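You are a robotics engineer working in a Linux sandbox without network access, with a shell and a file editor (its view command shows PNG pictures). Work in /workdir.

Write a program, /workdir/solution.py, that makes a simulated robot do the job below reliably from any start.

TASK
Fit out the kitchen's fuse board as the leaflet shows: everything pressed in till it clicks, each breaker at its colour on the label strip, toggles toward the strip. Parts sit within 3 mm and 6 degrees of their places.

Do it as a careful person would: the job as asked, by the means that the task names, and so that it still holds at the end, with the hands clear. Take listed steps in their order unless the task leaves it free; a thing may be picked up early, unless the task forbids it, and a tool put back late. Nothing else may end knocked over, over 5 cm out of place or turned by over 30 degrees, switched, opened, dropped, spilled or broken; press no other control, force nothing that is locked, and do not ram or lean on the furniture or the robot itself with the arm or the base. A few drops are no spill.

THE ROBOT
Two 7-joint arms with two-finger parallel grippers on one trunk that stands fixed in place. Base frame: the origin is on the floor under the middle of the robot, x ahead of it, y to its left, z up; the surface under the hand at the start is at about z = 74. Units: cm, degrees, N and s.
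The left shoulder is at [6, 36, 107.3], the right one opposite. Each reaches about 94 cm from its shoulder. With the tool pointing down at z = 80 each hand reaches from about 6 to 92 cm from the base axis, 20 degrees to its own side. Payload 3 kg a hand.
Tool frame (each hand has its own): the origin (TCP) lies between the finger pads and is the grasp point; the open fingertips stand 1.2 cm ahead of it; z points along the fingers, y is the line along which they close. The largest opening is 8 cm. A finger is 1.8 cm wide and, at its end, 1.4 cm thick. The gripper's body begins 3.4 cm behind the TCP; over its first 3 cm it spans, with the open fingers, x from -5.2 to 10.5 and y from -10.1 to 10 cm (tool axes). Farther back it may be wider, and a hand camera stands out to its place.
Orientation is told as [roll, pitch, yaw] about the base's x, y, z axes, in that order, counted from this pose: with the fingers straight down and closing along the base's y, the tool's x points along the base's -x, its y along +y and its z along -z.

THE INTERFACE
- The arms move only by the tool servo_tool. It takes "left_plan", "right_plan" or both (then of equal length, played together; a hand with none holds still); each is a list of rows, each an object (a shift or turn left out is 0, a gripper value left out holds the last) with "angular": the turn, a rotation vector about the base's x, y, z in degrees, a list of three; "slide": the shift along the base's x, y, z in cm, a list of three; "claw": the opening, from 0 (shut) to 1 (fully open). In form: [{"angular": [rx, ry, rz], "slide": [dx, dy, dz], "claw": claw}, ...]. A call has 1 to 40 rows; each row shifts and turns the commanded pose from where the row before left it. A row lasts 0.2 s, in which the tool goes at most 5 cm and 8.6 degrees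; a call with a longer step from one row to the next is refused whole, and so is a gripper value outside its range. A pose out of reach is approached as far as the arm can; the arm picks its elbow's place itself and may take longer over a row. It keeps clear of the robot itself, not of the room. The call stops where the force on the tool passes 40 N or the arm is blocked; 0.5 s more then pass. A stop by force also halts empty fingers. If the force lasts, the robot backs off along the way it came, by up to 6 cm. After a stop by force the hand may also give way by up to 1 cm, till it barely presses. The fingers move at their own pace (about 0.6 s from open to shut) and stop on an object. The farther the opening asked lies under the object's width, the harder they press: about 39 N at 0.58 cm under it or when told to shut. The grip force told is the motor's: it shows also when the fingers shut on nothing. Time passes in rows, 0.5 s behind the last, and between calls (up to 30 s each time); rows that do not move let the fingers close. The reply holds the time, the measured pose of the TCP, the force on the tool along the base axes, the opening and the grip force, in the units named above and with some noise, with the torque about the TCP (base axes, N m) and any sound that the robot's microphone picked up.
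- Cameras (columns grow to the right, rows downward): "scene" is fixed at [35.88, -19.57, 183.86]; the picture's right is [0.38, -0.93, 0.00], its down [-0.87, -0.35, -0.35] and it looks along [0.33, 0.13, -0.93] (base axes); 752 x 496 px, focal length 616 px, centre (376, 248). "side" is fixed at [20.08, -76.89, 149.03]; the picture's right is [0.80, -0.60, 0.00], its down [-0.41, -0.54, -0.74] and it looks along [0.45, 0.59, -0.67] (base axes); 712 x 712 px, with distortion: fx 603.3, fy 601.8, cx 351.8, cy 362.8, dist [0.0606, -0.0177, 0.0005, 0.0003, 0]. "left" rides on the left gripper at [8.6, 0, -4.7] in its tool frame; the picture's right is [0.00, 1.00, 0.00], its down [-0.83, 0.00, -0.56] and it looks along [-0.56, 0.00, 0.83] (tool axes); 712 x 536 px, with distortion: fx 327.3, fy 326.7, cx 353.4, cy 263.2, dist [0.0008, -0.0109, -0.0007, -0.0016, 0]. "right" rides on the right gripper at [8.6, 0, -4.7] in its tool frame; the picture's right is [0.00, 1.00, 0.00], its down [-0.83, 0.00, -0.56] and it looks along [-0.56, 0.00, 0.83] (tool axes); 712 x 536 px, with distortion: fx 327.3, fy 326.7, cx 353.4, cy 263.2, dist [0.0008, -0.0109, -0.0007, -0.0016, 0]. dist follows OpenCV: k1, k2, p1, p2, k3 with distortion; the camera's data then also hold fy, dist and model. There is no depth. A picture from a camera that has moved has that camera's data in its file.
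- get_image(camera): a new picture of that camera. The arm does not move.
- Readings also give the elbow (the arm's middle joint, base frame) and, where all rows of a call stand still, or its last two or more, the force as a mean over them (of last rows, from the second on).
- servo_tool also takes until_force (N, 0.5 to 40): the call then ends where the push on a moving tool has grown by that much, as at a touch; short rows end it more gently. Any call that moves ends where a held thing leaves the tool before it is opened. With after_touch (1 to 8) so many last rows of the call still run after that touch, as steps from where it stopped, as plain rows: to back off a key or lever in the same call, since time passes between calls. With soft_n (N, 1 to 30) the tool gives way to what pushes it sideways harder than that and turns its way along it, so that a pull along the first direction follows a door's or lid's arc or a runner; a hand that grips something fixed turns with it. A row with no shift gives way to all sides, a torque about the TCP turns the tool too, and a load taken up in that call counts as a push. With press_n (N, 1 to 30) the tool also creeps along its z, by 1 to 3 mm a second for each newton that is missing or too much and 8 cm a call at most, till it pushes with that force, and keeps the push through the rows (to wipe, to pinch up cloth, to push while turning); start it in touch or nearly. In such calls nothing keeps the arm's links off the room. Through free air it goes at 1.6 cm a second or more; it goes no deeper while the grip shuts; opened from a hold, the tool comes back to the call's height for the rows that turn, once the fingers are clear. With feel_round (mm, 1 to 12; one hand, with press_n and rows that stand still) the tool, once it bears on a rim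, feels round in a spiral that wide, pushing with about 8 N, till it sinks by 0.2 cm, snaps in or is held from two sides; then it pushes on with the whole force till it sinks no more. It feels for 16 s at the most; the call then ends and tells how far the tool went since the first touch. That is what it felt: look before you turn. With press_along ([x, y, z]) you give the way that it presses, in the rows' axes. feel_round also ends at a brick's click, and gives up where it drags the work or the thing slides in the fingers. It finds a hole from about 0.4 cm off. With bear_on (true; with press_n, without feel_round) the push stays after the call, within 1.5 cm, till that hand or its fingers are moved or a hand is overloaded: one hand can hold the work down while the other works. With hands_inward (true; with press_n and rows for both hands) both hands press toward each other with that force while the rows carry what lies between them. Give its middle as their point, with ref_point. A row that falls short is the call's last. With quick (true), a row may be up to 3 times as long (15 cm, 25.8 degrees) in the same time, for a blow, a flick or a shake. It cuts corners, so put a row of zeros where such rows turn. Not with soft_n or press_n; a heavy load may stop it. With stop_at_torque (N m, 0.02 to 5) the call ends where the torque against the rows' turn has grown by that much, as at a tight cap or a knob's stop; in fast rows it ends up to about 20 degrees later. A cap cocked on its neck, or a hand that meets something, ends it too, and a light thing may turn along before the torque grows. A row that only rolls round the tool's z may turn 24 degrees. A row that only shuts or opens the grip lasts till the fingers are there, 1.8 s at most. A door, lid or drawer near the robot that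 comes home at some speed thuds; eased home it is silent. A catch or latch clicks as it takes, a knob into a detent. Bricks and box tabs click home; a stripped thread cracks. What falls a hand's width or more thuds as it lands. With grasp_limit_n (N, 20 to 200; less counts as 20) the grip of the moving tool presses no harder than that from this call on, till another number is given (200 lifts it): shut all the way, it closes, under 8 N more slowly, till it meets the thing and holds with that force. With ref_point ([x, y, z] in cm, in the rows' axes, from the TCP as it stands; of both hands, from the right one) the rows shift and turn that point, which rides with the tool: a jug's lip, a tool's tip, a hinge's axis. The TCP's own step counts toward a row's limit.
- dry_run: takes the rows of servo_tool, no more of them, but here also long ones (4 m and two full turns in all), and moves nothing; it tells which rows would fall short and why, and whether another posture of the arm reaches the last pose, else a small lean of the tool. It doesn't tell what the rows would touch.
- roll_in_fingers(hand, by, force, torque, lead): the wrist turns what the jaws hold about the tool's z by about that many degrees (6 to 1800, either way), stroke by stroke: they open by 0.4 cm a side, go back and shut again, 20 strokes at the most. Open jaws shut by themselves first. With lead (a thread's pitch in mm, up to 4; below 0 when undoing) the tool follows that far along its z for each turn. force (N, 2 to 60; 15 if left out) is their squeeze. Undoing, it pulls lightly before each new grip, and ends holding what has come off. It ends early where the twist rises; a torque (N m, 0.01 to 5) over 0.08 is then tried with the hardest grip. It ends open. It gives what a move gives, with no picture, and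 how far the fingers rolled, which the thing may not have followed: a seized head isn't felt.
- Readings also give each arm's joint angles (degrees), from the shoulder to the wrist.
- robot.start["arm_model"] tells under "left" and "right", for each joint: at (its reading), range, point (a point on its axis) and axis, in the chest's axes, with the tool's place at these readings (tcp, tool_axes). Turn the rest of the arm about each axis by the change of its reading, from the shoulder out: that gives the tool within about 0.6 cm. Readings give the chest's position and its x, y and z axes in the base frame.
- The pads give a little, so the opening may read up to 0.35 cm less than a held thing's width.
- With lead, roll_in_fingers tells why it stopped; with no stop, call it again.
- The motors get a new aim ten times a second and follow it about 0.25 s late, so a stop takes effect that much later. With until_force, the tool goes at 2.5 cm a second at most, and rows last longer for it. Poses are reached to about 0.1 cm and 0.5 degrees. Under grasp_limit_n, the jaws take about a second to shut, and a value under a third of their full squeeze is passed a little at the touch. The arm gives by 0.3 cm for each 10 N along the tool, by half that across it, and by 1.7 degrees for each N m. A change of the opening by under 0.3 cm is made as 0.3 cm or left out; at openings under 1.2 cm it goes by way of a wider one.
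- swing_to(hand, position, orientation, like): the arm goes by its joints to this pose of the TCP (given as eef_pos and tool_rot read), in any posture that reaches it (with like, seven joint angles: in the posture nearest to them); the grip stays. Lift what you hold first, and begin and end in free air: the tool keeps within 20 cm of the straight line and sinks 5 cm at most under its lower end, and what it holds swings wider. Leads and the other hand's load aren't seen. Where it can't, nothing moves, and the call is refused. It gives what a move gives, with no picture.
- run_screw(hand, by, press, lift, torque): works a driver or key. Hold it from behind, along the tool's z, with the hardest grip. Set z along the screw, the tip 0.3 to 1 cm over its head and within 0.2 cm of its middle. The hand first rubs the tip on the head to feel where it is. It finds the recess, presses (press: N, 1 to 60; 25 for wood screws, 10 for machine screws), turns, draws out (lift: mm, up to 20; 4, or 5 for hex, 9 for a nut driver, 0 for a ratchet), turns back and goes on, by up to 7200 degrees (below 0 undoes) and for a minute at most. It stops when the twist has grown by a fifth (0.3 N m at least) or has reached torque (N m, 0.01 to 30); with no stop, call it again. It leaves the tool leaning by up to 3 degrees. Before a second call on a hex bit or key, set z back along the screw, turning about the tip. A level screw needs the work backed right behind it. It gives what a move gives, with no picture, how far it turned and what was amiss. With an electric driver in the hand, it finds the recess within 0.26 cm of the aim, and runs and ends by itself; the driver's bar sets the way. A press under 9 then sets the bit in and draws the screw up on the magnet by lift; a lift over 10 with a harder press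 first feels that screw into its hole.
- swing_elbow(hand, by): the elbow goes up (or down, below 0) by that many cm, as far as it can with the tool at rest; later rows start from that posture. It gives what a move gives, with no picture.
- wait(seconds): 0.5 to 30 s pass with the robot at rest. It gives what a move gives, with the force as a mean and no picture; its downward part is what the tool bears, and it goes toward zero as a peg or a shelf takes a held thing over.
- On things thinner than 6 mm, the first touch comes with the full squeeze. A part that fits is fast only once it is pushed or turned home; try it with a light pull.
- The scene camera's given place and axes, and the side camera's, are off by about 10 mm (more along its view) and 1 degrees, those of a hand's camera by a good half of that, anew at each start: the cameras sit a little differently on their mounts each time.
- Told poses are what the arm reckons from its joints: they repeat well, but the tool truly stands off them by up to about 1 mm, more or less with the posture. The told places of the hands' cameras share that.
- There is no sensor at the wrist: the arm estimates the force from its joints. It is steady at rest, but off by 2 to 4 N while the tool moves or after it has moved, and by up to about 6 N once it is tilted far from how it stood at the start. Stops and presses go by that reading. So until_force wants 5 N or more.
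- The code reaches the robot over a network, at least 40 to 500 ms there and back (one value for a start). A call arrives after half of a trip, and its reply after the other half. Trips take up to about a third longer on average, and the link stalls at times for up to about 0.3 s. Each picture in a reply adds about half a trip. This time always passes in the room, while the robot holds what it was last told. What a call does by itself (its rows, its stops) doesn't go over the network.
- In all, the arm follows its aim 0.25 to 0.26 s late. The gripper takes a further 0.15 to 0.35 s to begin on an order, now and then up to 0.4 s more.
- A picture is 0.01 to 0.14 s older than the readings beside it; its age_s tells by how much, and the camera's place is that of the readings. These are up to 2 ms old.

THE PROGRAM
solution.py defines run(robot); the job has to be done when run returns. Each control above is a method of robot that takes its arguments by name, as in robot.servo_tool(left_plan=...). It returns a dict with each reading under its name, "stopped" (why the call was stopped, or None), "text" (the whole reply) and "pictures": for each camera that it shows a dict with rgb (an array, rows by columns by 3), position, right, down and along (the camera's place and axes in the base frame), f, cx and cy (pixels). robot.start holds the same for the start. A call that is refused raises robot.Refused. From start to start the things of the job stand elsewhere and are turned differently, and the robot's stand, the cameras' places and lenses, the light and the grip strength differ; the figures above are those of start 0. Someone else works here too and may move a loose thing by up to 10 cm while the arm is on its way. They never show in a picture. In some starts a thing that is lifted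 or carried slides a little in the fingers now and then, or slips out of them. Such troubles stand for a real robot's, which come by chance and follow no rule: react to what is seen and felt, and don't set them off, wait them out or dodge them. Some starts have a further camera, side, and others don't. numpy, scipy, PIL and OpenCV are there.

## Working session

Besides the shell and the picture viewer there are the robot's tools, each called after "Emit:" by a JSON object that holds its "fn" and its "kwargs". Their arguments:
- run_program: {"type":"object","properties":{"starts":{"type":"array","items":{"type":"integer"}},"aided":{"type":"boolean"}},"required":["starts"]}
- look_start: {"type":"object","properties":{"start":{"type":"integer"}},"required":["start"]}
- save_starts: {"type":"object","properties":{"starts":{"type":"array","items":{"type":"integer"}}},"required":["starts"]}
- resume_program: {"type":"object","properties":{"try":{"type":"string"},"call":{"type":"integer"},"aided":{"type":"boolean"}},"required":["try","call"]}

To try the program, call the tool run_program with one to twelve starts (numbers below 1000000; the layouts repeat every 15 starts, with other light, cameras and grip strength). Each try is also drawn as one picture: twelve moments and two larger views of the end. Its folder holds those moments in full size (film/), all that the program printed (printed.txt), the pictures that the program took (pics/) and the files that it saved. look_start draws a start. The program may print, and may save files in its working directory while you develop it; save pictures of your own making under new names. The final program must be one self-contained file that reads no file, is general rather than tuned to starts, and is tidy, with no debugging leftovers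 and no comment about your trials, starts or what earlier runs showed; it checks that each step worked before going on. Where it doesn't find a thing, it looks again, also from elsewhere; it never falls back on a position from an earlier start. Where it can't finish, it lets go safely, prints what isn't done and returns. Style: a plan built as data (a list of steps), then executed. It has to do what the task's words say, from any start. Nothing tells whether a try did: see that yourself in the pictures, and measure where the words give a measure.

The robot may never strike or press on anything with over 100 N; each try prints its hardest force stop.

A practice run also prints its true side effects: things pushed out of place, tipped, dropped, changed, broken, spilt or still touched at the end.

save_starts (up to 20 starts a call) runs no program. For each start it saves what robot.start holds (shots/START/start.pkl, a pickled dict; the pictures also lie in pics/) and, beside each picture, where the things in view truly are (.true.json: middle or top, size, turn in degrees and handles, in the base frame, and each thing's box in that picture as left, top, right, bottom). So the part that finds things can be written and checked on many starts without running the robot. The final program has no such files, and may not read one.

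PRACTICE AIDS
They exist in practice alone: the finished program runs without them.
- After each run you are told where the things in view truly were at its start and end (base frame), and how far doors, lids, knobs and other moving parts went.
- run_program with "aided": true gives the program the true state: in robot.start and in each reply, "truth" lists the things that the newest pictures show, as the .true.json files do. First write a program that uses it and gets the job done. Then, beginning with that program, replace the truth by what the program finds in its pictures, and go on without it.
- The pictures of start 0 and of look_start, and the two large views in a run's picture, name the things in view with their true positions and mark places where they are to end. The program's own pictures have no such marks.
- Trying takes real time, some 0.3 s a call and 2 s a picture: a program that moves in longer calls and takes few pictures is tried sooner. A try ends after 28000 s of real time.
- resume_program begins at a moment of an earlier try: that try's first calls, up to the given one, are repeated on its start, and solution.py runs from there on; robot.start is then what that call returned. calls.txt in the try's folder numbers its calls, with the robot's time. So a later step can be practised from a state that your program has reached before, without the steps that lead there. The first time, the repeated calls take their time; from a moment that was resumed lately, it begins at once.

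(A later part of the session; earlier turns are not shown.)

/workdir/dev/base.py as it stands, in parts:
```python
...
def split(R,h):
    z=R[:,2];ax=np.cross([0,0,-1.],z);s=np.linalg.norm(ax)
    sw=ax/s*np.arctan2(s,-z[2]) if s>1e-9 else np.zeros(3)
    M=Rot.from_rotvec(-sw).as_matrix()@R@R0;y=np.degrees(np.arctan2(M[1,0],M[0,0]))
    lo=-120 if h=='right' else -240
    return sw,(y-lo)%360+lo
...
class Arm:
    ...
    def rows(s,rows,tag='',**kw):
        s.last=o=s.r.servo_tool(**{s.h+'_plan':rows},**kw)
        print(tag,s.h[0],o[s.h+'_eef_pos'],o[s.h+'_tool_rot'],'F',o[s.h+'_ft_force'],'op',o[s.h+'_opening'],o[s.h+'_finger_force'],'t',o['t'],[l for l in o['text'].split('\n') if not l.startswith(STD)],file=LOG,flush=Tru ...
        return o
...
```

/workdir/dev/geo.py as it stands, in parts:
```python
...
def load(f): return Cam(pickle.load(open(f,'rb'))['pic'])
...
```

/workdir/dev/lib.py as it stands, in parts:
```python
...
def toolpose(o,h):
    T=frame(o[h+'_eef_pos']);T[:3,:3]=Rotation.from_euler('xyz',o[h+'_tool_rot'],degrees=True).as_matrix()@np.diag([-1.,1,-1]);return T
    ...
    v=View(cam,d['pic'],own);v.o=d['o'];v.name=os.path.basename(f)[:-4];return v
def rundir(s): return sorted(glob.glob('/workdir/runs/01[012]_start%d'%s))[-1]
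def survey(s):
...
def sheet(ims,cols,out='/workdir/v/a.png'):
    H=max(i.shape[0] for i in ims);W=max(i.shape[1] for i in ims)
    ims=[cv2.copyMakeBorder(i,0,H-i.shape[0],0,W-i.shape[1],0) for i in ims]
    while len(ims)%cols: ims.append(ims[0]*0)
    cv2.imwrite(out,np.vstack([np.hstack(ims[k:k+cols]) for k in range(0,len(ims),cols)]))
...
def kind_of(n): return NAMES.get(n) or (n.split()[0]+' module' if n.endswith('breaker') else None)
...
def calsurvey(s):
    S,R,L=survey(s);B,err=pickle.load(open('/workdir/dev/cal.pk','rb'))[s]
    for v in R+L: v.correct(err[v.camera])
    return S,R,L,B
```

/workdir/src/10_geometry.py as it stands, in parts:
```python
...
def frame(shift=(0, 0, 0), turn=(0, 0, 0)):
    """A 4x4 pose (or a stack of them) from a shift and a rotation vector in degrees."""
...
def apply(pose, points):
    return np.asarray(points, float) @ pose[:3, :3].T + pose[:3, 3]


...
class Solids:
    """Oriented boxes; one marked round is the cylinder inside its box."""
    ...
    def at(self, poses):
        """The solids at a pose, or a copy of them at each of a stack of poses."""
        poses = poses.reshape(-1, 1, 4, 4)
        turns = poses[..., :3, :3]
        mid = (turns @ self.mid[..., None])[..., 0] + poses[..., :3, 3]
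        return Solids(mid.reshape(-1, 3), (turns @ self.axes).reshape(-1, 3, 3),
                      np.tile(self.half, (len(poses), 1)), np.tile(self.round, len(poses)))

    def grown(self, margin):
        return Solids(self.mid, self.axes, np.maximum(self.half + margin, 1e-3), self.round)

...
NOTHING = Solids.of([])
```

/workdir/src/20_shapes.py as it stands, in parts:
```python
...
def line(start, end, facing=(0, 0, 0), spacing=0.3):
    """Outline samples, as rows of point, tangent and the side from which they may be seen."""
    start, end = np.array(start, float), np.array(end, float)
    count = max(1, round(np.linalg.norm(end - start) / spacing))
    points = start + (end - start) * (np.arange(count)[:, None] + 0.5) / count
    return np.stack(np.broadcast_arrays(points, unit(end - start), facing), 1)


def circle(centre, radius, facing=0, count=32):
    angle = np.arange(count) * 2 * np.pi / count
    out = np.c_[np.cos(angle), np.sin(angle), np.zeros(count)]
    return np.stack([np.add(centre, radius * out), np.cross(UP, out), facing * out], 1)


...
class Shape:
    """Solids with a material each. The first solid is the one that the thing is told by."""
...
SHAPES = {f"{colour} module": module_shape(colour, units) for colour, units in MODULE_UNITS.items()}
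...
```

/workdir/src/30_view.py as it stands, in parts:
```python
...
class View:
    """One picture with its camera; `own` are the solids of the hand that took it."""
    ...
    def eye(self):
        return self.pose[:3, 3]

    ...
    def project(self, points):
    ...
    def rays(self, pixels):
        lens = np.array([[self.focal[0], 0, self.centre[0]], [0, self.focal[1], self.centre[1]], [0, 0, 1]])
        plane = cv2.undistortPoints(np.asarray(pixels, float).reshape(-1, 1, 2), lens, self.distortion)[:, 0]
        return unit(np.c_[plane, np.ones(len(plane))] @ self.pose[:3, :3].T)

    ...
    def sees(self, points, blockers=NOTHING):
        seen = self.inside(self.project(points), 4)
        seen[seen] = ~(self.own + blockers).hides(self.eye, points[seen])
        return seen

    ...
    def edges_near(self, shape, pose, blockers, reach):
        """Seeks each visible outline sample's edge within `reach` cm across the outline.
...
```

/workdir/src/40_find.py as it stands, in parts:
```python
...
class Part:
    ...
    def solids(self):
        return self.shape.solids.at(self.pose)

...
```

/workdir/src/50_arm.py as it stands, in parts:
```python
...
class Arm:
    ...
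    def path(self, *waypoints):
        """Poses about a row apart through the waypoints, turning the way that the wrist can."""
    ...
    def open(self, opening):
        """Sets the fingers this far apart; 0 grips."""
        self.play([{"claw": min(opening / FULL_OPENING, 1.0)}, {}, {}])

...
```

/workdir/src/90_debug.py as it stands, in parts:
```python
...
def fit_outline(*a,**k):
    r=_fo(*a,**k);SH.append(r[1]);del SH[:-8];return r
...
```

```bash
cd /workdir; cat >> dev/lib.py <<'E'
def load_run(r):
    r=glob.glob('/workdir/runs/%s*'%r)[0];return r,pickle.load(open(r+'/rec.pk','rb'))
def rv(r,d):
    f='%s/pics/%03d_%s.png'%(r,d['call'],d['camera'])
    v=View(d['camera'],dict(d['pic'],rgb=cv2.imread(f)[:,:,::-1].copy()),Solids(**d['own']));v.pose=d['pose'];v.call=d['call'];v.truth=d['truth'];return v
def crop(v,things,pt,half=110,sc=3,cols=((0,255,0),(0,0,255),(255,0,255)),blockers=NOTHING,txt=''):
    u,w=v.project(pt).round().astype(int);x0,y0=max(0,min(u-half,712-2*half)),max(0,min(w-half,536-2*half))
    im=cv2.resize(np.ascontiguousarray(v.rgb[y0:y0+2*half,x0:x0+2*half,::-1]),None,fx=sc,fy=sc,interpolation=cv2.INTER_CUBIC)
    im=(255*(im/255.)**.7).astype(np.uint8)
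    for (shape,pose),col in zip(things,cols):
        P=apply(pose,shape.outline[:,0]);k=((shape.outline[:,2]@pose[:3,:3].T)*(v.eye-P)).sum(1)>=0
        k&=v.sees(P,blockers+shape.solids.at(pose).grown(-.04))
        for q in v.project(P[k]): cv2.circle(im,tuple(int(round(a)) for a in ((q-(x0,y0)+.5)*sc-.5)),1,col,-1)
    im=np.ascontiguousarray(im[::-1,::-1]);cv2.putText(im,'%d %s'%(v.call,txt),(4,18),0,.6,(0,255,255),2);return im
E
cat > /tmp/x.py <<'E'
exec(open('/workdir/dev/lib.py').read())
r,R=load_run('012_start31');ims=[]
H=[x for x in R if x[0]=='hold']
for x in [H[i] for i in (0,1,7,8,10,11)]:
    _,d,k,tool,g0,g1,st=x;v=rv(r,d)
    ims.append(crop(v,[(SHAPES[k],tool@np.linalg.inv(g0)),(SHAPES[k],tool@np.linalg.inv(g1))],apply(tool@np.linalg.inv(g0),SHAPES[k].centre),half=150,sc=2))
    t=[t for t in v.truth if kind_of(t['name'])==k];c=apply(tool@np.linalg.inv(g0),SHAPES[k].centre);c1=apply(tool@np.linalg.inv(g1),SHAPES[k].centre)
    t=min(t,key=lambda t:np.linalg.norm(t['centre']-c));print(v.call,k,t['centre'],c,c1,{a:b for a,b in t.items() if a not in('name','centre')})
sheet(ims,3)
E
python3 /tmp/x.py; head -60 runs/012_start31/calls.txt | tail -28 | tr '\n' ';'; ls -l --time-style=full-iso runs/012_start31/pics | awk '{print $7,$9}' | grep png | sed -n '1,40p' | tr '\n' ' '
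```

```text
33 71.5 s servo_tool;34 71.8 s get_image;35 90.8 s servo_tool;36 91.1 s dry_run;37 92.8 s servo_tool;38 96.4 s servo_tool;39 96.7 s get_image;40 98.0 s servo_tool;41 102.3 s servo_tool;42 103.5 s servo_tool;43 105.8 s servo_tool;44 110.7 s servo_tool;45 111.0 s get_image;46 112.4 s servo_tool;47 116.3 s servo_tool;48 116.5 s get_image;49 117.9 s servo_tool;50 119.1 s servo_tool;51 120.2 s servo_tool;52 122.4 s servo_tool;53 125.1 s servo_tool;54 126.4 s servo_tool;55 128.6 s servo_tool;56 129.9 s servo_tool;57 131.6 s dry_run;58 132.9 s servo_tool;59 138.7 s servo_tool;60 138.9 s get_image;00:00:00.000000000 000_left.png 00:00:00.000000000 000_right.png 00:00:00.000000000 000_scene.png 00:00:00.000000000 000_side.png 00:00:00.000000000 004_scene.png 00:00:00.000000000 008_right.png 00:00:00.000000000 010_right.png 00:00:00.000000000 013_right.png 00:00:00.000000000 015_right.png 00:00:00.000000000 018_right.png 00:00:00.000000000 020_right.png 00:00:00.000000000 023_right.png 00:00:00.000000000 028_left.png 00:00:00.000000000 031_left.png 00:00:00.000000000 033_left.png 00:00:00.000000000 036_left.png 00:00:00.000000000 038_left.png 00:00:00.000000000 041_left.png 00:00:00.000000000 043_left.png 00:00:00.000000000 050_right.png 00:00:00.000000000 058_right.png 00:00:00.000000000 061_right.png 00:00:00.000000000 076_right.png 00:00:00.000000000 084_right.png 00:00:00.000000000 088_right.png 00:00:00.000000000 102_left.png 00:00:00.000000000 109_left.png 00:00:00.000000000 121_right.png 00:00:00.000000000 128_right.png 00:00:00.000000000 131_right.png 00:00:00.000000000 144_right.png 00:00:00.000000000 151_right.png 00:00:00.000000000 154_right.png 00:00:00.000000000 168_left.png 00:00:00.000000000 175_left.png 00:00:00.000000000 186_right.png 00:00:00.000000000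 193_right.png 00:00:00.000000000 196_right.png 00:00:00.000000000 202_right.png 00:00:00.000000000 211_right.png [ WARN:0@0.827] global loadsave.cpp:275 findDecoder imread_('/workdir/runs/012_start31/pics/045_right.png'): can't open/read file: check file path/integrity
Traceback (most recent call last):
  File "/tmp/x.py", line 5, in <module>
    _,d,k,tool,g0,g1,st=x;v=rv(r,d)
                            ~~^^^^^
  File "<string>", line 44, in rv
TypeError: 'NoneType' object is not subscriptable
```

```bash
cd /workdir; python3 - <<'E'
p='dev/lib.py';s=open(p).read()
s=s.replace("""    f='%s/pics/%03d_%s.png'%(r,d['call'],d['camera'])
""","""    fs=sorted((f for f in glob.glob(r+'/pics/*.png') if '/000_' not in f),key=lambda f:int(os.path.basename(f).split('_')[0]))
    cs=[int(l.split()[0]) for l in open(r+'/calls.txt') if 'get_image' in l];f=fs[cs.index(d['call'])]
""")
open(p,'w').write(s)
E
python3 /tmp/x.py; ls runs/012_start31/pics | wc -l; grep -c get_image runs/012_start31/calls.txt
```

```text
45 grommet [83.3, -6.9, 84.3] [83.271 -6.895 84.32 ] [83.46  -6.855 84.332] {'size': [3.0, 3.0, 1.7], 'yaw': -130.0, 'tilt': 0, 'foot_top_z': [83.5, 85.2]}
48 grommet [83.0, -7.1, 77.1] [83.185 -7.064 77.107] [83.295 -7.042 77.065] {'size': [3.0, 3.0, 1.7], 'yaw': -131.0, 'tilt': 2, 'foot_top_z': [76.2, 78.0]}
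123 green bar [78.6, -7.0, 84.7] [78.591 -6.981 84.593] [78.788 -6.979 84.95 ] {'size': [7.0, 1.4, 2.5], 'yaw': -90.0, 'tilt': 0, 'foot_top_z': [83.5, 86.0]}
126 green bar [78.5, -7.0, 78.0] [78.66 -7.07 78.24] [78.819 -7.072 78.448] {'size': [7.0, 1.4, 2.5], 'yaw': -90.0, 'tilt': 3, 'foot_top_z': [76.8, 79.3]}
160 blue bar [78.4, -17.1, 84.1] [ 78.58  -17.091  84.035] [ 78.143 -17.103  84.331] {'size': [7.0, 1.4, 2.5], 'yaw': -90.0, 'tilt': 0, 'foot_top_z': [82.8, 85.3]}
163 blue bar [78.9, -17.0, 77.9] [ 78.585 -16.997  78.176] [ 78.563 -17.04   78.196] {'size': [7.0, 1.4, 2.5], 'yaw': -90.0, 'tilt': 2, 'foot_top_z': [76.6, 79.2]}
330
161
```

View /workdir/v/a.png

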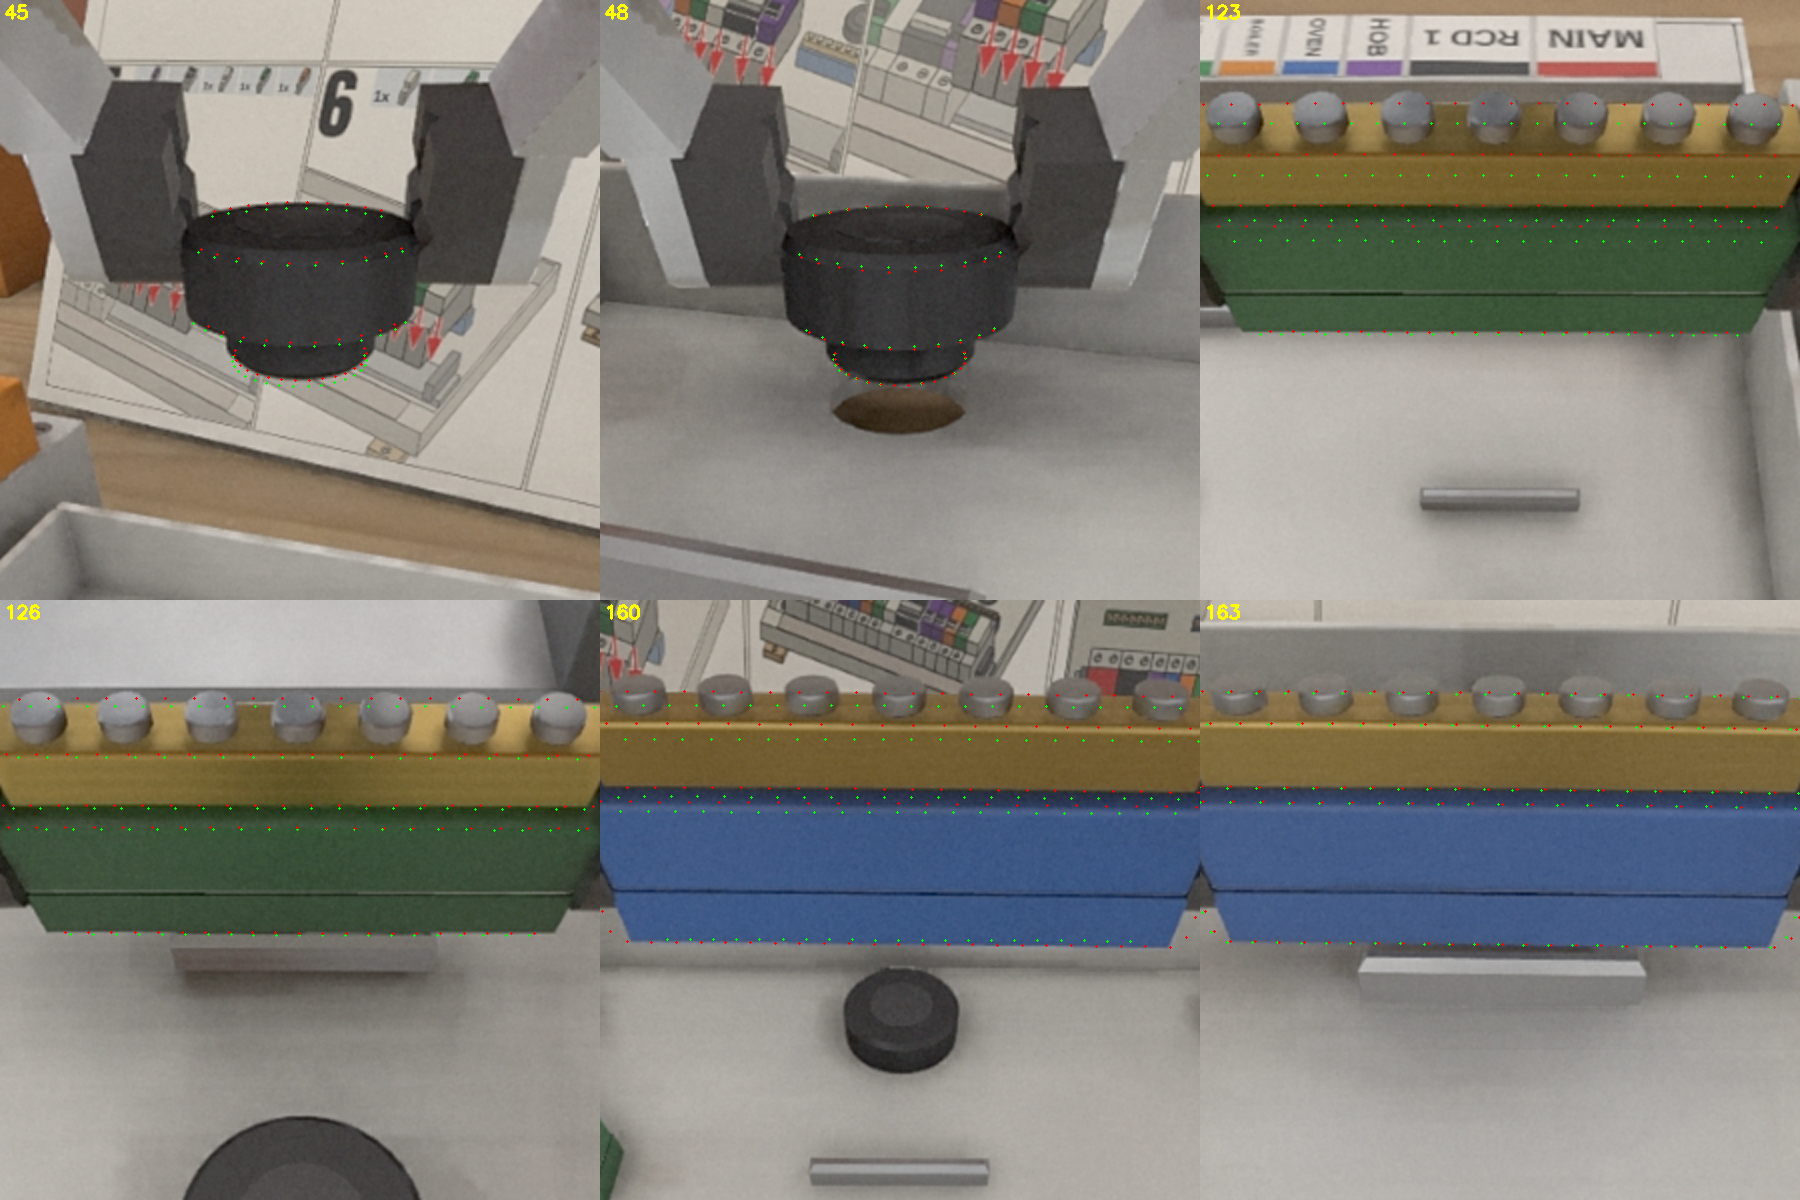

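```bash
cd /workdir; cat > /tmp/x.py <<'E'
exec(open('/workdir/dev/lib.py').read())
ims=[]
PAD=Shape([('black',-.9,.9,s*4,s*5.4,-.9,1.2) for s in (-1,1)])
for s,c in ((31,0),(33,1),(36,0)):
    S,R,L,B=calsurvey(s);v=(R,L)[c][4];T=toolpose(v.o,v.camera);v.own=NOTHING
    for y in (4.6,-4.6): ims.append(crop(v,[(PAD,T)],apply(T,(0,y,0)),half=70,sc=4))
sheet([ims[i] for i in (0,2,4,1,3,5)],3)
E
python3 /tmp/x.py
```

```text
Traceback (most recent call last):
  File "/tmp/x.py", line 5, in <module>
    S,R,L,B=calsurvey(s);v=(R,L)[c][4];T=toolpose(v.o,v.camera);v.own=NOTHING
            ~~~~~~~~~^^^
  File "<string>", line 37, in calsurvey
  File "<string>", line 12, in survey
  File "<string>", line 6, in lv
FileNotFoundError: [Errno 2] No such file or directory: '/workdir/runs/012_start31/s0.pkl'
```

```bash
cd /workdir; sed -i 's/01\[012\]_start/01[01]_start/' dev/lib.py; python3 /tmp/x.py
```

```text
Traceback (most recent call last):
  File "/tmp/x.py", line 6, in <module>
    for y in (4.6,-4.6): ims.append(crop(v,[(PAD,T)],apply(T,(0,y,0)),half=70,sc=4))
                                    ~~~~^^^^^^^^^^^^^^^^^^^^^^^^^^^^^^^^^^^^^^^^^^^
  File "<string>", line 54, in crop
AttributeError: 'View' object has no attribute 'call'
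```

```bash
cd /workdir; sed -i "s/%(v.call,txt)/%(getattr(v,'call',0),txt)/" dev/lib.py; python3 /tmp/x.py && echo ok
```

```text
ok
```

View /workdir/v/a.png

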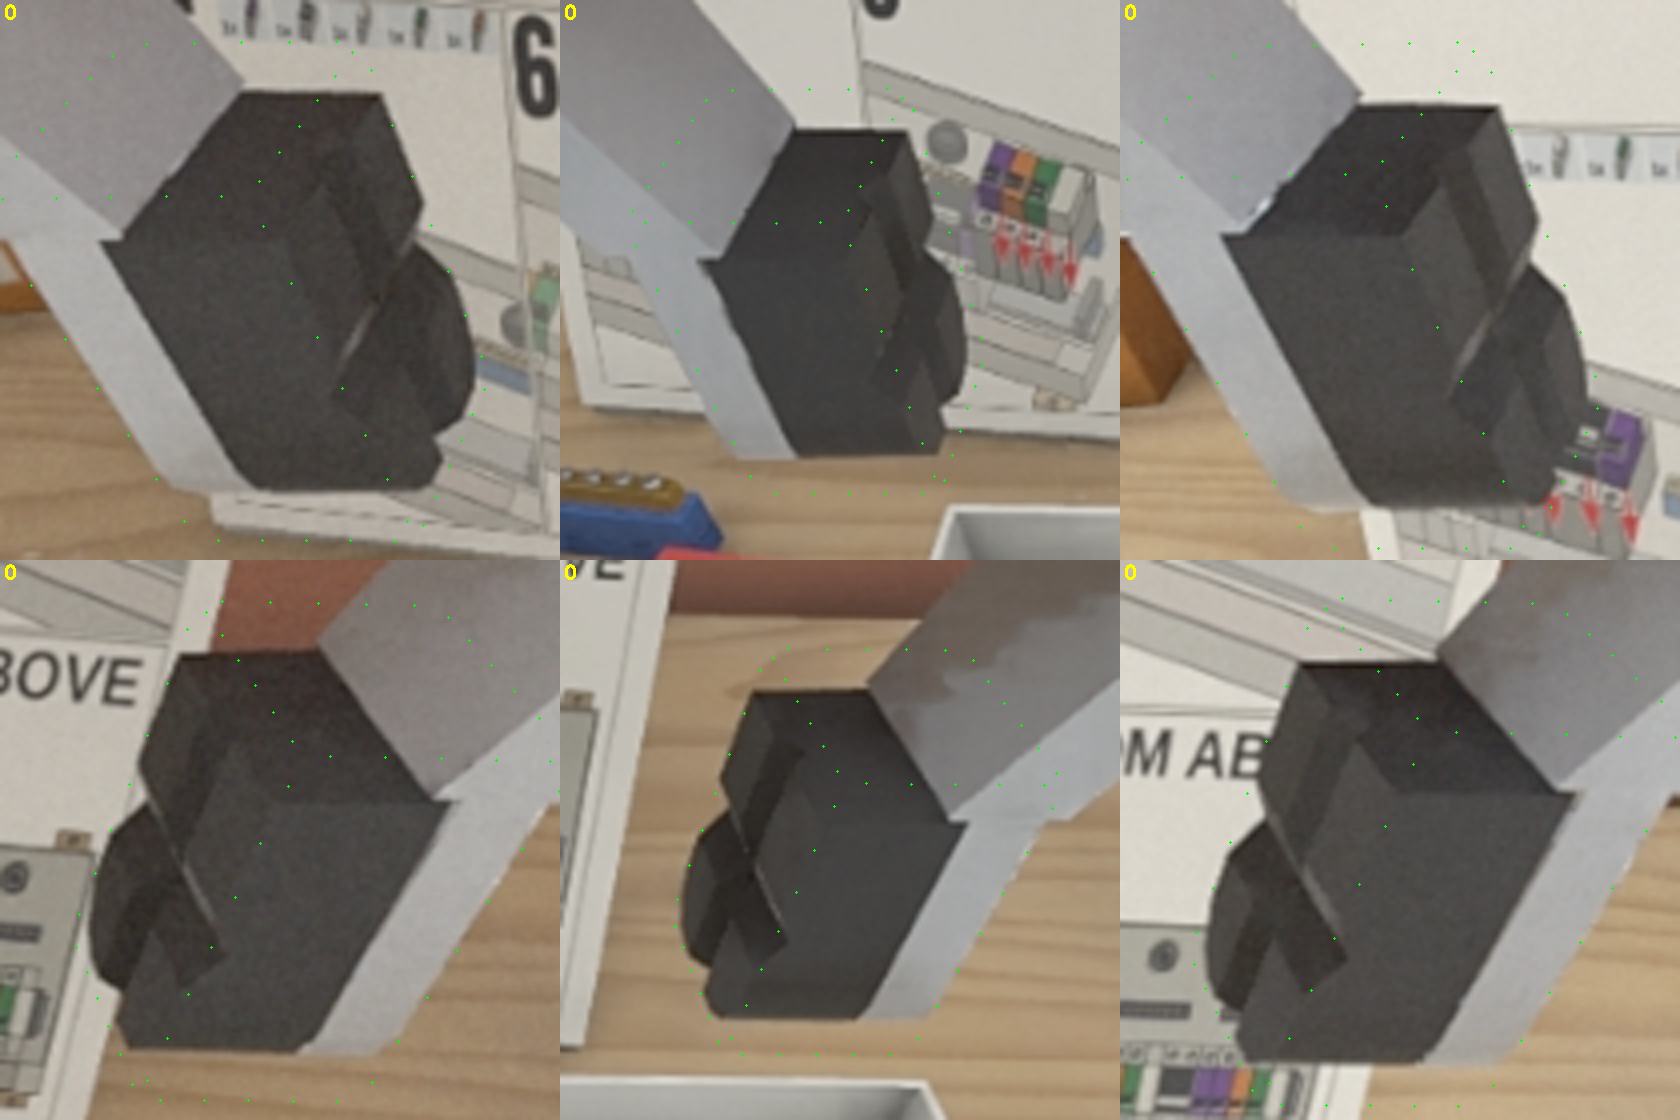

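```bash
cd /workdir; cat > dev/t_pad.py <<'E'
exec(open('/workdir/dev/lib.py').read())
S,R,L,B=calsurvey(31);v=R[4];T=toolpose(v.o,v.camera)
for yy,off in ((4.6,0),):
    u,w=v.project(apply(T,(0,yy,0))).round().astype(int);x0,y0=u-70,w-70
    for n,x,pts in (('a',-.87,[(245,93),(382,95)]),('b',.87,[(258,490),(428,488)]),('c',.87,[(105,243),(250,478)]),('d',-.87,[(384,98),(423,203)])):
        px=np.array([(x0+(559-a+.5)/4-.5,y0+(559-b+.5)/4-.5) for a,b in pts]);Ti=np.linalg.inv(T)
        d=v.rays(px)@Ti[:3,:3].T;e=apply(Ti,v.eye);print(n,e+d*((x-e[0])/d[:,:1]))
class M: solids=NOTHING
def model(p):
    m=M();o=[]
    for s in (-1,1):
        o+=[line((-.87,s*4.15,p[0]),(-.87,s*4.75,p[0]),spacing=.1),line((.87,s*4.2,p[1]),(.87,s*4.75,p[1]),spacing=.1),
            line((.87,s*p[2],-.35),(.87,s*p[3],.65),spacing=.1),line((-.87,s*p[4],-.4),(-.87,s*p[4],.1),spacing=.1)]
    m.outline=np.concatenate(o);return m
D=[]
for s in range(30,44):
    S,R,L,B=calsurvey(s)
    for V in (R,L):
        for v in V: v.own=NOTHING;v.T=toolpose(v.o,v.camera);v.pose=np.linalg.inv(v.T)@v.pose
        D.append((s,V))
p=np.array([-.5,.8,4.95,4.9,4.05])
for it in range(3):
    m=model(p);out=[];rows=[];rhs=[]
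    for s,V in D:
        val,sh=fit_outline(m,V,lambda x:frame(x[:3],(x[3],0,x[4])),(.3,.3,.3,.01,.01),(.3,.2,.12,.08));out.append(np.r_[val,sh])
        P=frame(val[:3])
        for v in V:
            pts,px,n,st=v.edges_near(m,P,NOTHING,.1)
            if len(pts)!=len(m.outline): continue
            f=lambda q:((v.project(apply(P,model(q).outline[:,0]))-px)*n).sum(1)
            e=f(p);J=np.stack([(f(p+1e-3*d)-e)*1e3 for d in np.eye(5)],1);w=np.clip(st/.04,0,1)/(1+e**2)
            rows.append(J*w[:,None]);rhs.append((e+((v.project(m.outline[:,0])-v.project(apply(P,m.outline[:,0])))*n).sum(1))*w)
    p=p-np.linalg.lstsq(np.vstack(rows),np.concatenate(rhs),rcond=None)[0];out=np.array(out);print(p,out.mean(0),out.std(0))
print(np.c_[[s for s,_ in D],out[:,[0,1,2,5]]].reshape(-1,10).round(2))
E
python3 dev/t_pad.py
```

```text
a [[-0.87   4.794 -0.643]
 [-0.87   3.979 -0.626]]
b [[0.87  4.841 0.85 ]
 [0.87  3.791 0.834]]
c [[ 0.87   4.889 -0.654]
 [ 0.87   4.847  0.764]]
d [[-0.87   3.974 -0.61 ]
 [-0.87   3.981 -0.002]]
[-0.589  0.858  4.934  4.901  4.027] [-0.015  0.03  -0.012  0.    -0.     0.628] [0.032 0.02  0.089 0.001 0.    0.047]
[-0.618  0.851  4.933  4.91   4.014] [ 0.005  0.03  -0.026  0.    -0.     0.779] [0.032 0.019 0.047 0.001 0.    0.075]
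[-0.62   0.861  4.931  4.916  4.006] [ 0.001  0.029  0.001  0.    -0.     0.851] [0.033 0.019 0.046 0.001 0.    0.083]
[[30.   -0.   -0.01 -0.03  0.79 30.    0.04  0.05 -0.03  0.93]
 [31.    0.03  0.02 -0.    0.77 31.   -0.02  0.03  0.03  0.86]
 [32.    0.02  0.01  0.06  0.69 32.    0.01  0.02  0.06  0.92]
 [33.   -0.02  0.08 -0.02  0.74 33.    0.06  0.02 -0.05  0.91]
 [34.    0.    0.03  0.06  0.88 34.    0.01  0.05 -0.15  0.97]
 [35.    0.02  0.01  0.04  0.84 35.   -0.01  0.04 -0.05  0.96]
 [36.   -0.    0.02  0.01  0.77 36.   -0.05 -0.    0.01  0.96]
 [37.   -0.05  0.05  0.06  0.82 37.    0.02  0.04 -0.02  0.83]
 [38.   -0.    0.02  0.01  0.77 38.   -0.04  0.01  0.02  0.86]
 [39.   -0.09  0.05  0.04  0.66 39.    0.02  0.04  0.07  0.87]
 [40.    0.02  0.   -0.01  0.8  40.    0.01  0.01 -0.03  0.91]
 [41.    0.02  0.02 -0.05  0.93 41.   -0.01  0.02 -0.01  0.99]
 [42.   -0.04  0.05  0.03  0.88 42.    0.02  0.06  0.02  0.78]
 [43.    0.01  0.03 -0.03  0.88 43.    0.06  0.02 -0.    0.81]]
```

```bash
cd /workdir; ls; wc -l src/*; cat build.sh; cat src/0*.py src/10_*.py src/20_*.py
```

```text
build.sh
dev
pics
runs
shots
solution.py
src
start0
v
  131 src/10_geometry.py
  127 src/20_shapes.py
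  169 src/30_view.py
  261 src/40_find.py
  149 src/50_arm.py
  189 src/60_grasp.py
  158 src/70_bench.py
  173 src/80_job.py
   75 src/90_debug.py
 1432 total
#!/bin/bash
cd /workdir
if [ "$1" = final ]; then cat src/[0-8]*.py > solution.py; else cat src/[0-9]*.py > solution.py; fi
python3 -m pyflakes solution.py 2>/dev/null | head; python3 -c "import ast;ast.parse(open('solution.py').read())"; wc -l solution.py
import itertools
from contextlib import suppress
from dataclasses import dataclass

import cv2
import numpy as np
from scipy import ndimage
from scipy.spatial.transform import Rotation

# ---------------------------------------------------------------- geometry

TABLE_Z = 74.0
UP = np.array([0.0, 0.0, 1.0])
CORNERS = np.array(list(itertools.product((-1.0, 1.0), repeat=3)))


def frame(shift=(0, 0, 0), turn=(0, 0, 0)):
    """A 4x4 pose (or a stack of them) from a shift and a rotation vector in degrees."""
    shift, turn = np.broadcast_arrays(np.asarray(shift, float), np.asarray(turn, float))
    pose = np.tile(np.eye(4), shift.shape[:-1] + (1, 1))
    pose[..., :3, :3] = Rotation.from_rotvec(np.radians(turn).reshape(-1, 3)).as_matrix().reshape(turn.shape + (3,))
    pose[..., :3, 3] = shift
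    return pose


def flat(x, y, yaw=0.0, z=TABLE_Z):
    return frame((x, y, z), (0, 0, yaw))


def apply(pose, points):
    return np.asarray(points, float) @ pose[:3, :3].T + pose[:3, 3]


def nudged(pose, change, pivot=None):
    """The pose shifted by change[:3] and turned by change[3:] about a point, in base axes."""
    pivot = pose[:3, 3] if pivot is None else pivot
    change = np.asarray(change, float)
    return frame(pivot + change[..., :3], change[..., 3:]) @ frame(-pivot) @ pose


def raised(pose, height):
    return frame(height * UP) @ pose


def turn_between(start, end):
    return np.degrees(Rotation.from_matrix(end[:3, :3] @ start[:3, :3].T).as_rotvec())


def yaw_of(pose):
    return np.degrees(np.arctan2(pose[1, 0] - pose[0, 1], pose[0, 0] + pose[1, 1]))


def unit(vectors):
    return vectors / np.maximum(np.linalg.norm(vectors, axis=-1, keepdims=True), 1e-9)


@dataclass
class Solids:
    """Oriented boxes; one marked round is the cylinder inside its box."""
    mid: np.ndarray
    axes: np.ndarray
    half: np.ndarray
    round: np.ndarray

    @staticmethod
    def of(spans, round_ones=False):
        """From rows of (x0, x1, y0, y1, z0, z1)."""
        spans = np.array(spans, float).reshape(-1, 3, 2)
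        return Solids(spans.mean(2), np.tile(np.eye(3), (len(spans), 1, 1)),
                      abs(spans[..., 1] - spans[..., 0]) / 2, np.full(len(spans), round_ones))

    def __add__(self, other):
        return Solids(*(np.concatenate(pair) for pair in zip(vars(self).values(), vars(other).values())))

    def __len__(self):
        return len(self.mid)

    def __getitem__(self, which):
        return Solids(*(values[which] for values in vars(self).values()))

    def at(self, poses):
        """The solids at a pose, or a copy of them at each of a stack of poses."""
        poses = poses.reshape(-1, 1, 4, 4)
        turns = poses[..., :3, :3]
        mid = (turns @ self.mid[..., None])[..., 0] + poses[..., :3, 3]
        return Solids(mid.reshape(-1, 3), (turns @ self.axes).reshape(-1, 3, 3),
                      np.tile(self.half, (len(poses), 1)), np.tile(self.round, len(poses)))

    def grown(self, margin):
        return Solids(self.mid, self.axes, np.maximum(self.half + margin, 1e-3), self.round)

    def corners(self):
        return (self.mid[:, None] + (CORNERS * self.half[:, None]) @ self.axes.transpose(0, 2, 1)).reshape(-1, 3)

    def contains(self, points):
        local = (points[None] - self.mid[:, None]) @ self.axes / self.half[:, None]
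        outside_round = self.round[:, None] & (np.hypot(local[..., 0], local[..., 1]) > 1)
        return ((abs(local) < 1).all(2) & ~outside_round).any(0)

    def entry(self, origin, rays):
        """For each solid and ray, the multiple of the ray at which it enters (inf if it misses)."""
        start = (origin - self.mid)[:, None] @ self.axes
        along = rays @ self.axes + 1e-9
        middle, spread = -start / along, self.half[:, None] / abs(along)
        near, far = (middle - spread).max(2), (middle + spread).min(2)
        for i in np.flatnonzero(self.round):
            p, d = start[i, 0, :2], along[i, :, :2]
            a, b = (d * d).sum(1), d @ p
            root = np.sqrt(np.maximum(b * b - a * (p @ p - self.half[i, 0] ** 2), 0))
            near[i], far[i] = np.maximum(near[i], (-b - root) / a), np.minimum(far[i], (root - b) / a)
        return np.where((near < far) & (far > 0), near, np.inf)

    def hides(self, origin, points):
        return (self.entry(origin, points - origin) < 1).any(0)

    def gaps(self, other, enough):
        """Each box's clearance from the other boxes by separating axes (below 0: overlap), at most `enough`."""
        extent = [(abs(s.axes) * s.half[:, None]).sum(2) for s in (self, other)]
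        offset = other.mid[None] - self.mid[:, None]
        i, j = np.nonzero((abs(offset) < extent[0][:, None] + extent[1][None] + enough).all(2))
        a, b = self.axes[i].transpose(0, 2, 1), other.axes[j].transpose(0, 2, 1)
        lines = unit(np.concatenate([a, b, np.cross(a[:, :, None], b[:, None]).reshape(-1, 9, 3)], 1))
        reach = sum((abs(lines @ s.axes[k]) * s.half[k][:, None]).sum(2) for s, k in ((self, i), (other, j)))
        apart = abs((lines * offset[i, j][:, None]).sum(2)) - reach
        gaps = np.full(len(self), float(enough))
        np.minimum.at(gaps, i, np.where(abs(lines).sum(2) > 0.5, apart, -np.inf).max(1))
        return gaps


NOTHING = Solids.of([])

# ------------------------------------------------------------------ shapes
# Every shape has x toward the back of the board, y to the left and z up, as it is when fitted.

MATERIALS = ("wood", "grey", "black", "red", "orange", "green", "blue", "purple", "brass")
PITCH = 1.8
RAIL_X, RIB_X, HOLE_X, STRIP_X = -3.5, 3.6, 8.2, -8.65
FLOOR, RIM = 1.55, 4.0


def line(start, end, facing=(0, 0, 0), spacing=0.3):
    """Outline samples, as rows of point, tangent and the side from which they may be seen."""
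    start, end = np.array(start, float), np.array(end, float)
    count = max(1, round(np.linalg.norm(end - start) / spacing))
    points = start + (end - start) * (np.arange(count)[:, None] + 0.5) / count
    return np.stack(np.broadcast_arrays(points, unit(end - start), facing), 1)


def circle(centre, radius, facing=0, count=32):
    angle = np.arange(count) * 2 * np.pi / count
    out = np.c_[np.cos(angle), np.sin(angle), np.zeros(count)]
    return np.stack([np.add(centre, radius * out), np.cross(UP, out), facing * out], 1)


def outline_of(mid, half, is_round):
    if is_round:
        return [circle(mid + side * half[2] * UP, half[0]) for side in (-1, 1)]
    return [line(mid + a * half, mid + b * half)
            for a, b in itertools.combinations(CORNERS, 2) if (a != b).sum() == 1]


def skin_of(mid, half, is_round, spacing):
    """Surface samples, as rows of point and of normal times area."""
    rows = []
    for axis, side in itertools.product([2] if is_round else range(3), (-1, 1)):
        counts = np.maximum(1, np.round(2 * half / spacing)).astype(int)
        counts[axis] = 1
        grid = (2 * np.indices(counts).reshape(3, -1).T + 1) / counts - 1
        grid[:, axis] = side
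        area = 4 * half.prod() / half[axis] / len(grid)
        rows += [(mid + g * half, side * area * np.eye(3)[axis])
                 for g in grid if not is_round or np.hypot(*g[:2]) < 1]
    if is_round:
        count = round(2 * np.pi * half[0] / spacing)
        rows += [(point, out * 4 * np.pi * half[0] * half[2] / count)
                 for point, _, out in circle(mid, half[0], 1, count)]
    return np.array(rows)


class Shape:
    """Solids with a material each. The first solid is the one that the thing is told by."""

    def __init__(self, blocks, round_ones=False, outline=None, spacing=0.75):
        self.solids = Solids.of([block[1:] for block in blocks], round_ones)
        self.materials = np.array([MATERIALS.index(block[0]) for block in blocks])
        corners = self.solids.corners()
        self.centre = (corners.min(0) + corners.max(0)) / 2
        each = list(zip(self.solids.mid, self.solids.half, self.solids.round))
        self.outline = np.concatenate(outline or [piece for solid in each for piece in outline_of(*solid)])
        skins = [skin_of(*solid, min(spacing, 1.5 * np.median(solid[1]))) for solid in each]
        skins = [s[~self.solids.contains(s[:, 0] + 0.05 * unit(s[:, 1]))] for s in skins]
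        self.skin = np.concatenate(skins)
        self.skin_materials = np.repeat(self.materials, [len(s) for s in skins])
        self.skin[self.skin_materials == MATERIALS.index("brass"), 1] *= 0.3  # its screws make it a poor guide


def module_shape(colour, units):
    side = units * PITCH / 2 - 0.04
    blocks = [("grey" if colour == "white" else colour, -2.25, 2.25, -side, side, 4.62, 6.6),
              ("grey", -4.1, 4.1, -side, side, 0.4, 4.62),
              ("grey", -4.1, -1.8, -side, side, 0, 0.4),
              ("grey", 1.8, 4.1, -side, side, 0, 0.4)]
    if colour != "white":
        blocks.append(("grey" if units > 1 else "black", -1.5, -0.75, 0.25 - side, side - 0.25, 6.6, 7.3))
    return Shape(blocks)


def bar_shape(colour):
    return Shape([(colour, -0.7, 0.7, -3.5, 3.5, 0, 1.72), ("brass", -0.39, 0.39, -3.3, 3.3, 1.72, 2.33)])


def board_shape():
    blocks = [("grey", -11, 11, -17, 17, 1.16, FLOOR),
              ("grey", -11, -8.36, -17, 17, FLOOR, RIM + 0.1),
              ("grey", 10.75, 11, -17, 17, FLOOR, RIM),
              ("grey", RAIL_X - 1.75, RAIL_X + 1.75, -14.46, 14.46, FLOOR, 2.3)]
    outline = []
    for s in (-1, 1):
        blocks += [("grey", -11, 11, s * 16.75, s * 17, FLOOR, RIM),
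                   ("grey", RAIL_X - 2.2, RAIL_X + 2.2, s * 14.46, s * 15.24, FLOOR, RIM + 0.05)]
        for height, facing in ((RIM, -s), (1.16, s)):
            outline += [line((s * 11, -17, height), (s * 11, 17, height), (facing, 0, 0), 0.8),
                        line((-11, s * 17, height), (11, s * 17, height), (0, facing, 0), 0.6)]
        outline += [line((RAIL_X + s * 1.71, -14, 2.3), (RAIL_X + s * 1.71, 14, 2.3), (-s, 0, 0), 0.8),
                    line((STRIP_X + s * 0.285, -14.4, RIM + 0.1), (STRIP_X + s * 0.285, 14.4, RIM + 0.1), spacing=0.9)]
    for y in (-10, 0, 10):
        blocks.append(("grey", RIB_X - 0.2, RIB_X + 0.2, y - 2, y + 2, FLOOR, 2.15))
        outline.append(circle((HOLE_X, y, FLOOR), 1.0, 1))
        outline += [line((RIB_X - 0.15, y + s * 2.02, 1.95), (RIB_X + 0.15, y + s * 2.02, 1.95), spacing=0.1) for s in (-1, 1)]
    return Shape(blocks, outline=outline, spacing=3.0)


def hand_at(tools, opening, closing_to=None):
    """The hand's solids at each tool pose. With closing_to, the fingers also fill their way to that opening."""
    hands = HAND.at(tools)
    closing_to = opening if closing_to is None else closing_to
    middle, travel = (np.broadcast_to(a, tools.shape[:-2]).ravel() for a in (opening + closing_to, opening - closing_to))
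    hands.mid += hands.axes[..., 1] * np.outer(middle / 4, FINGER_SIDES).reshape(-1, 1)
    hands.half[:, 1] += np.outer(travel / 4, abs(FINGER_SIDES)).ravel()
    return hands


# In the tool frame: three pieces of each shut finger, then the body, its upper part, the camera and the wrist.
HAND = Solids.of([(-x, x, side * inner, side * outer, z0, z1) for x, inner, outer, z0, z1 in
                  ((0.9, 0, 1.4, -0.9, 1.2), (1.0, 0.8, 2.0, -2.1, -0.9), (1.05, 0.6, 2.7, -3.4, -2.1)) for side in (-1, 1)]
                 + [(-2.2, 2.2, -10.1, 10.1, -6.4, -3.4), (-3.2, 3.2, -10.3, 10.3, -10.5, -5.6),
                    (-5.2, 10.8, -1.7, 1.7, -10.5, -5.0), (-4.8, 4.8, -4.8, 4.8, -26, -10.5)])
FINGER_SIDES = np.sign(HAND.mid[:, 1])
MODULE_UNITS = {"red": 2, "black": 2, "purple": 1, "blue": 1, "orange": 1, "green": 1, "white": 1}
SHAPES = {f"{colour} module": module_shape(colour, units) for colour, units in MODULE_UNITS.items()}
SHAPES.update({f"{colour} bar": bar_shape(colour) for colour in ("green", "blue")})
SHAPES["grommet"] = Shape([("black", -1.49, 1.49, -1.49, 1.49, 0.75, 1.65), ("black", -0.93, 0.93, -0.93, 0.93, 0, 0.75)],
                          round_ones=True, spacing=0.45)
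BOARD = board_shape()
LEAFLET = Shape([("grey", 0, 0.3, -20.2, 20.2, 0, 31.5)], spacing=2.0)
LEAFLET_FOOT = Solids.of([(0.5, 20, -20.2, 20.2, 0, 0.5)])
LEAFLET_LEAN = frame(turn=(0, 28, 0))
cat: 'src/0*.py': No such file or directory
```

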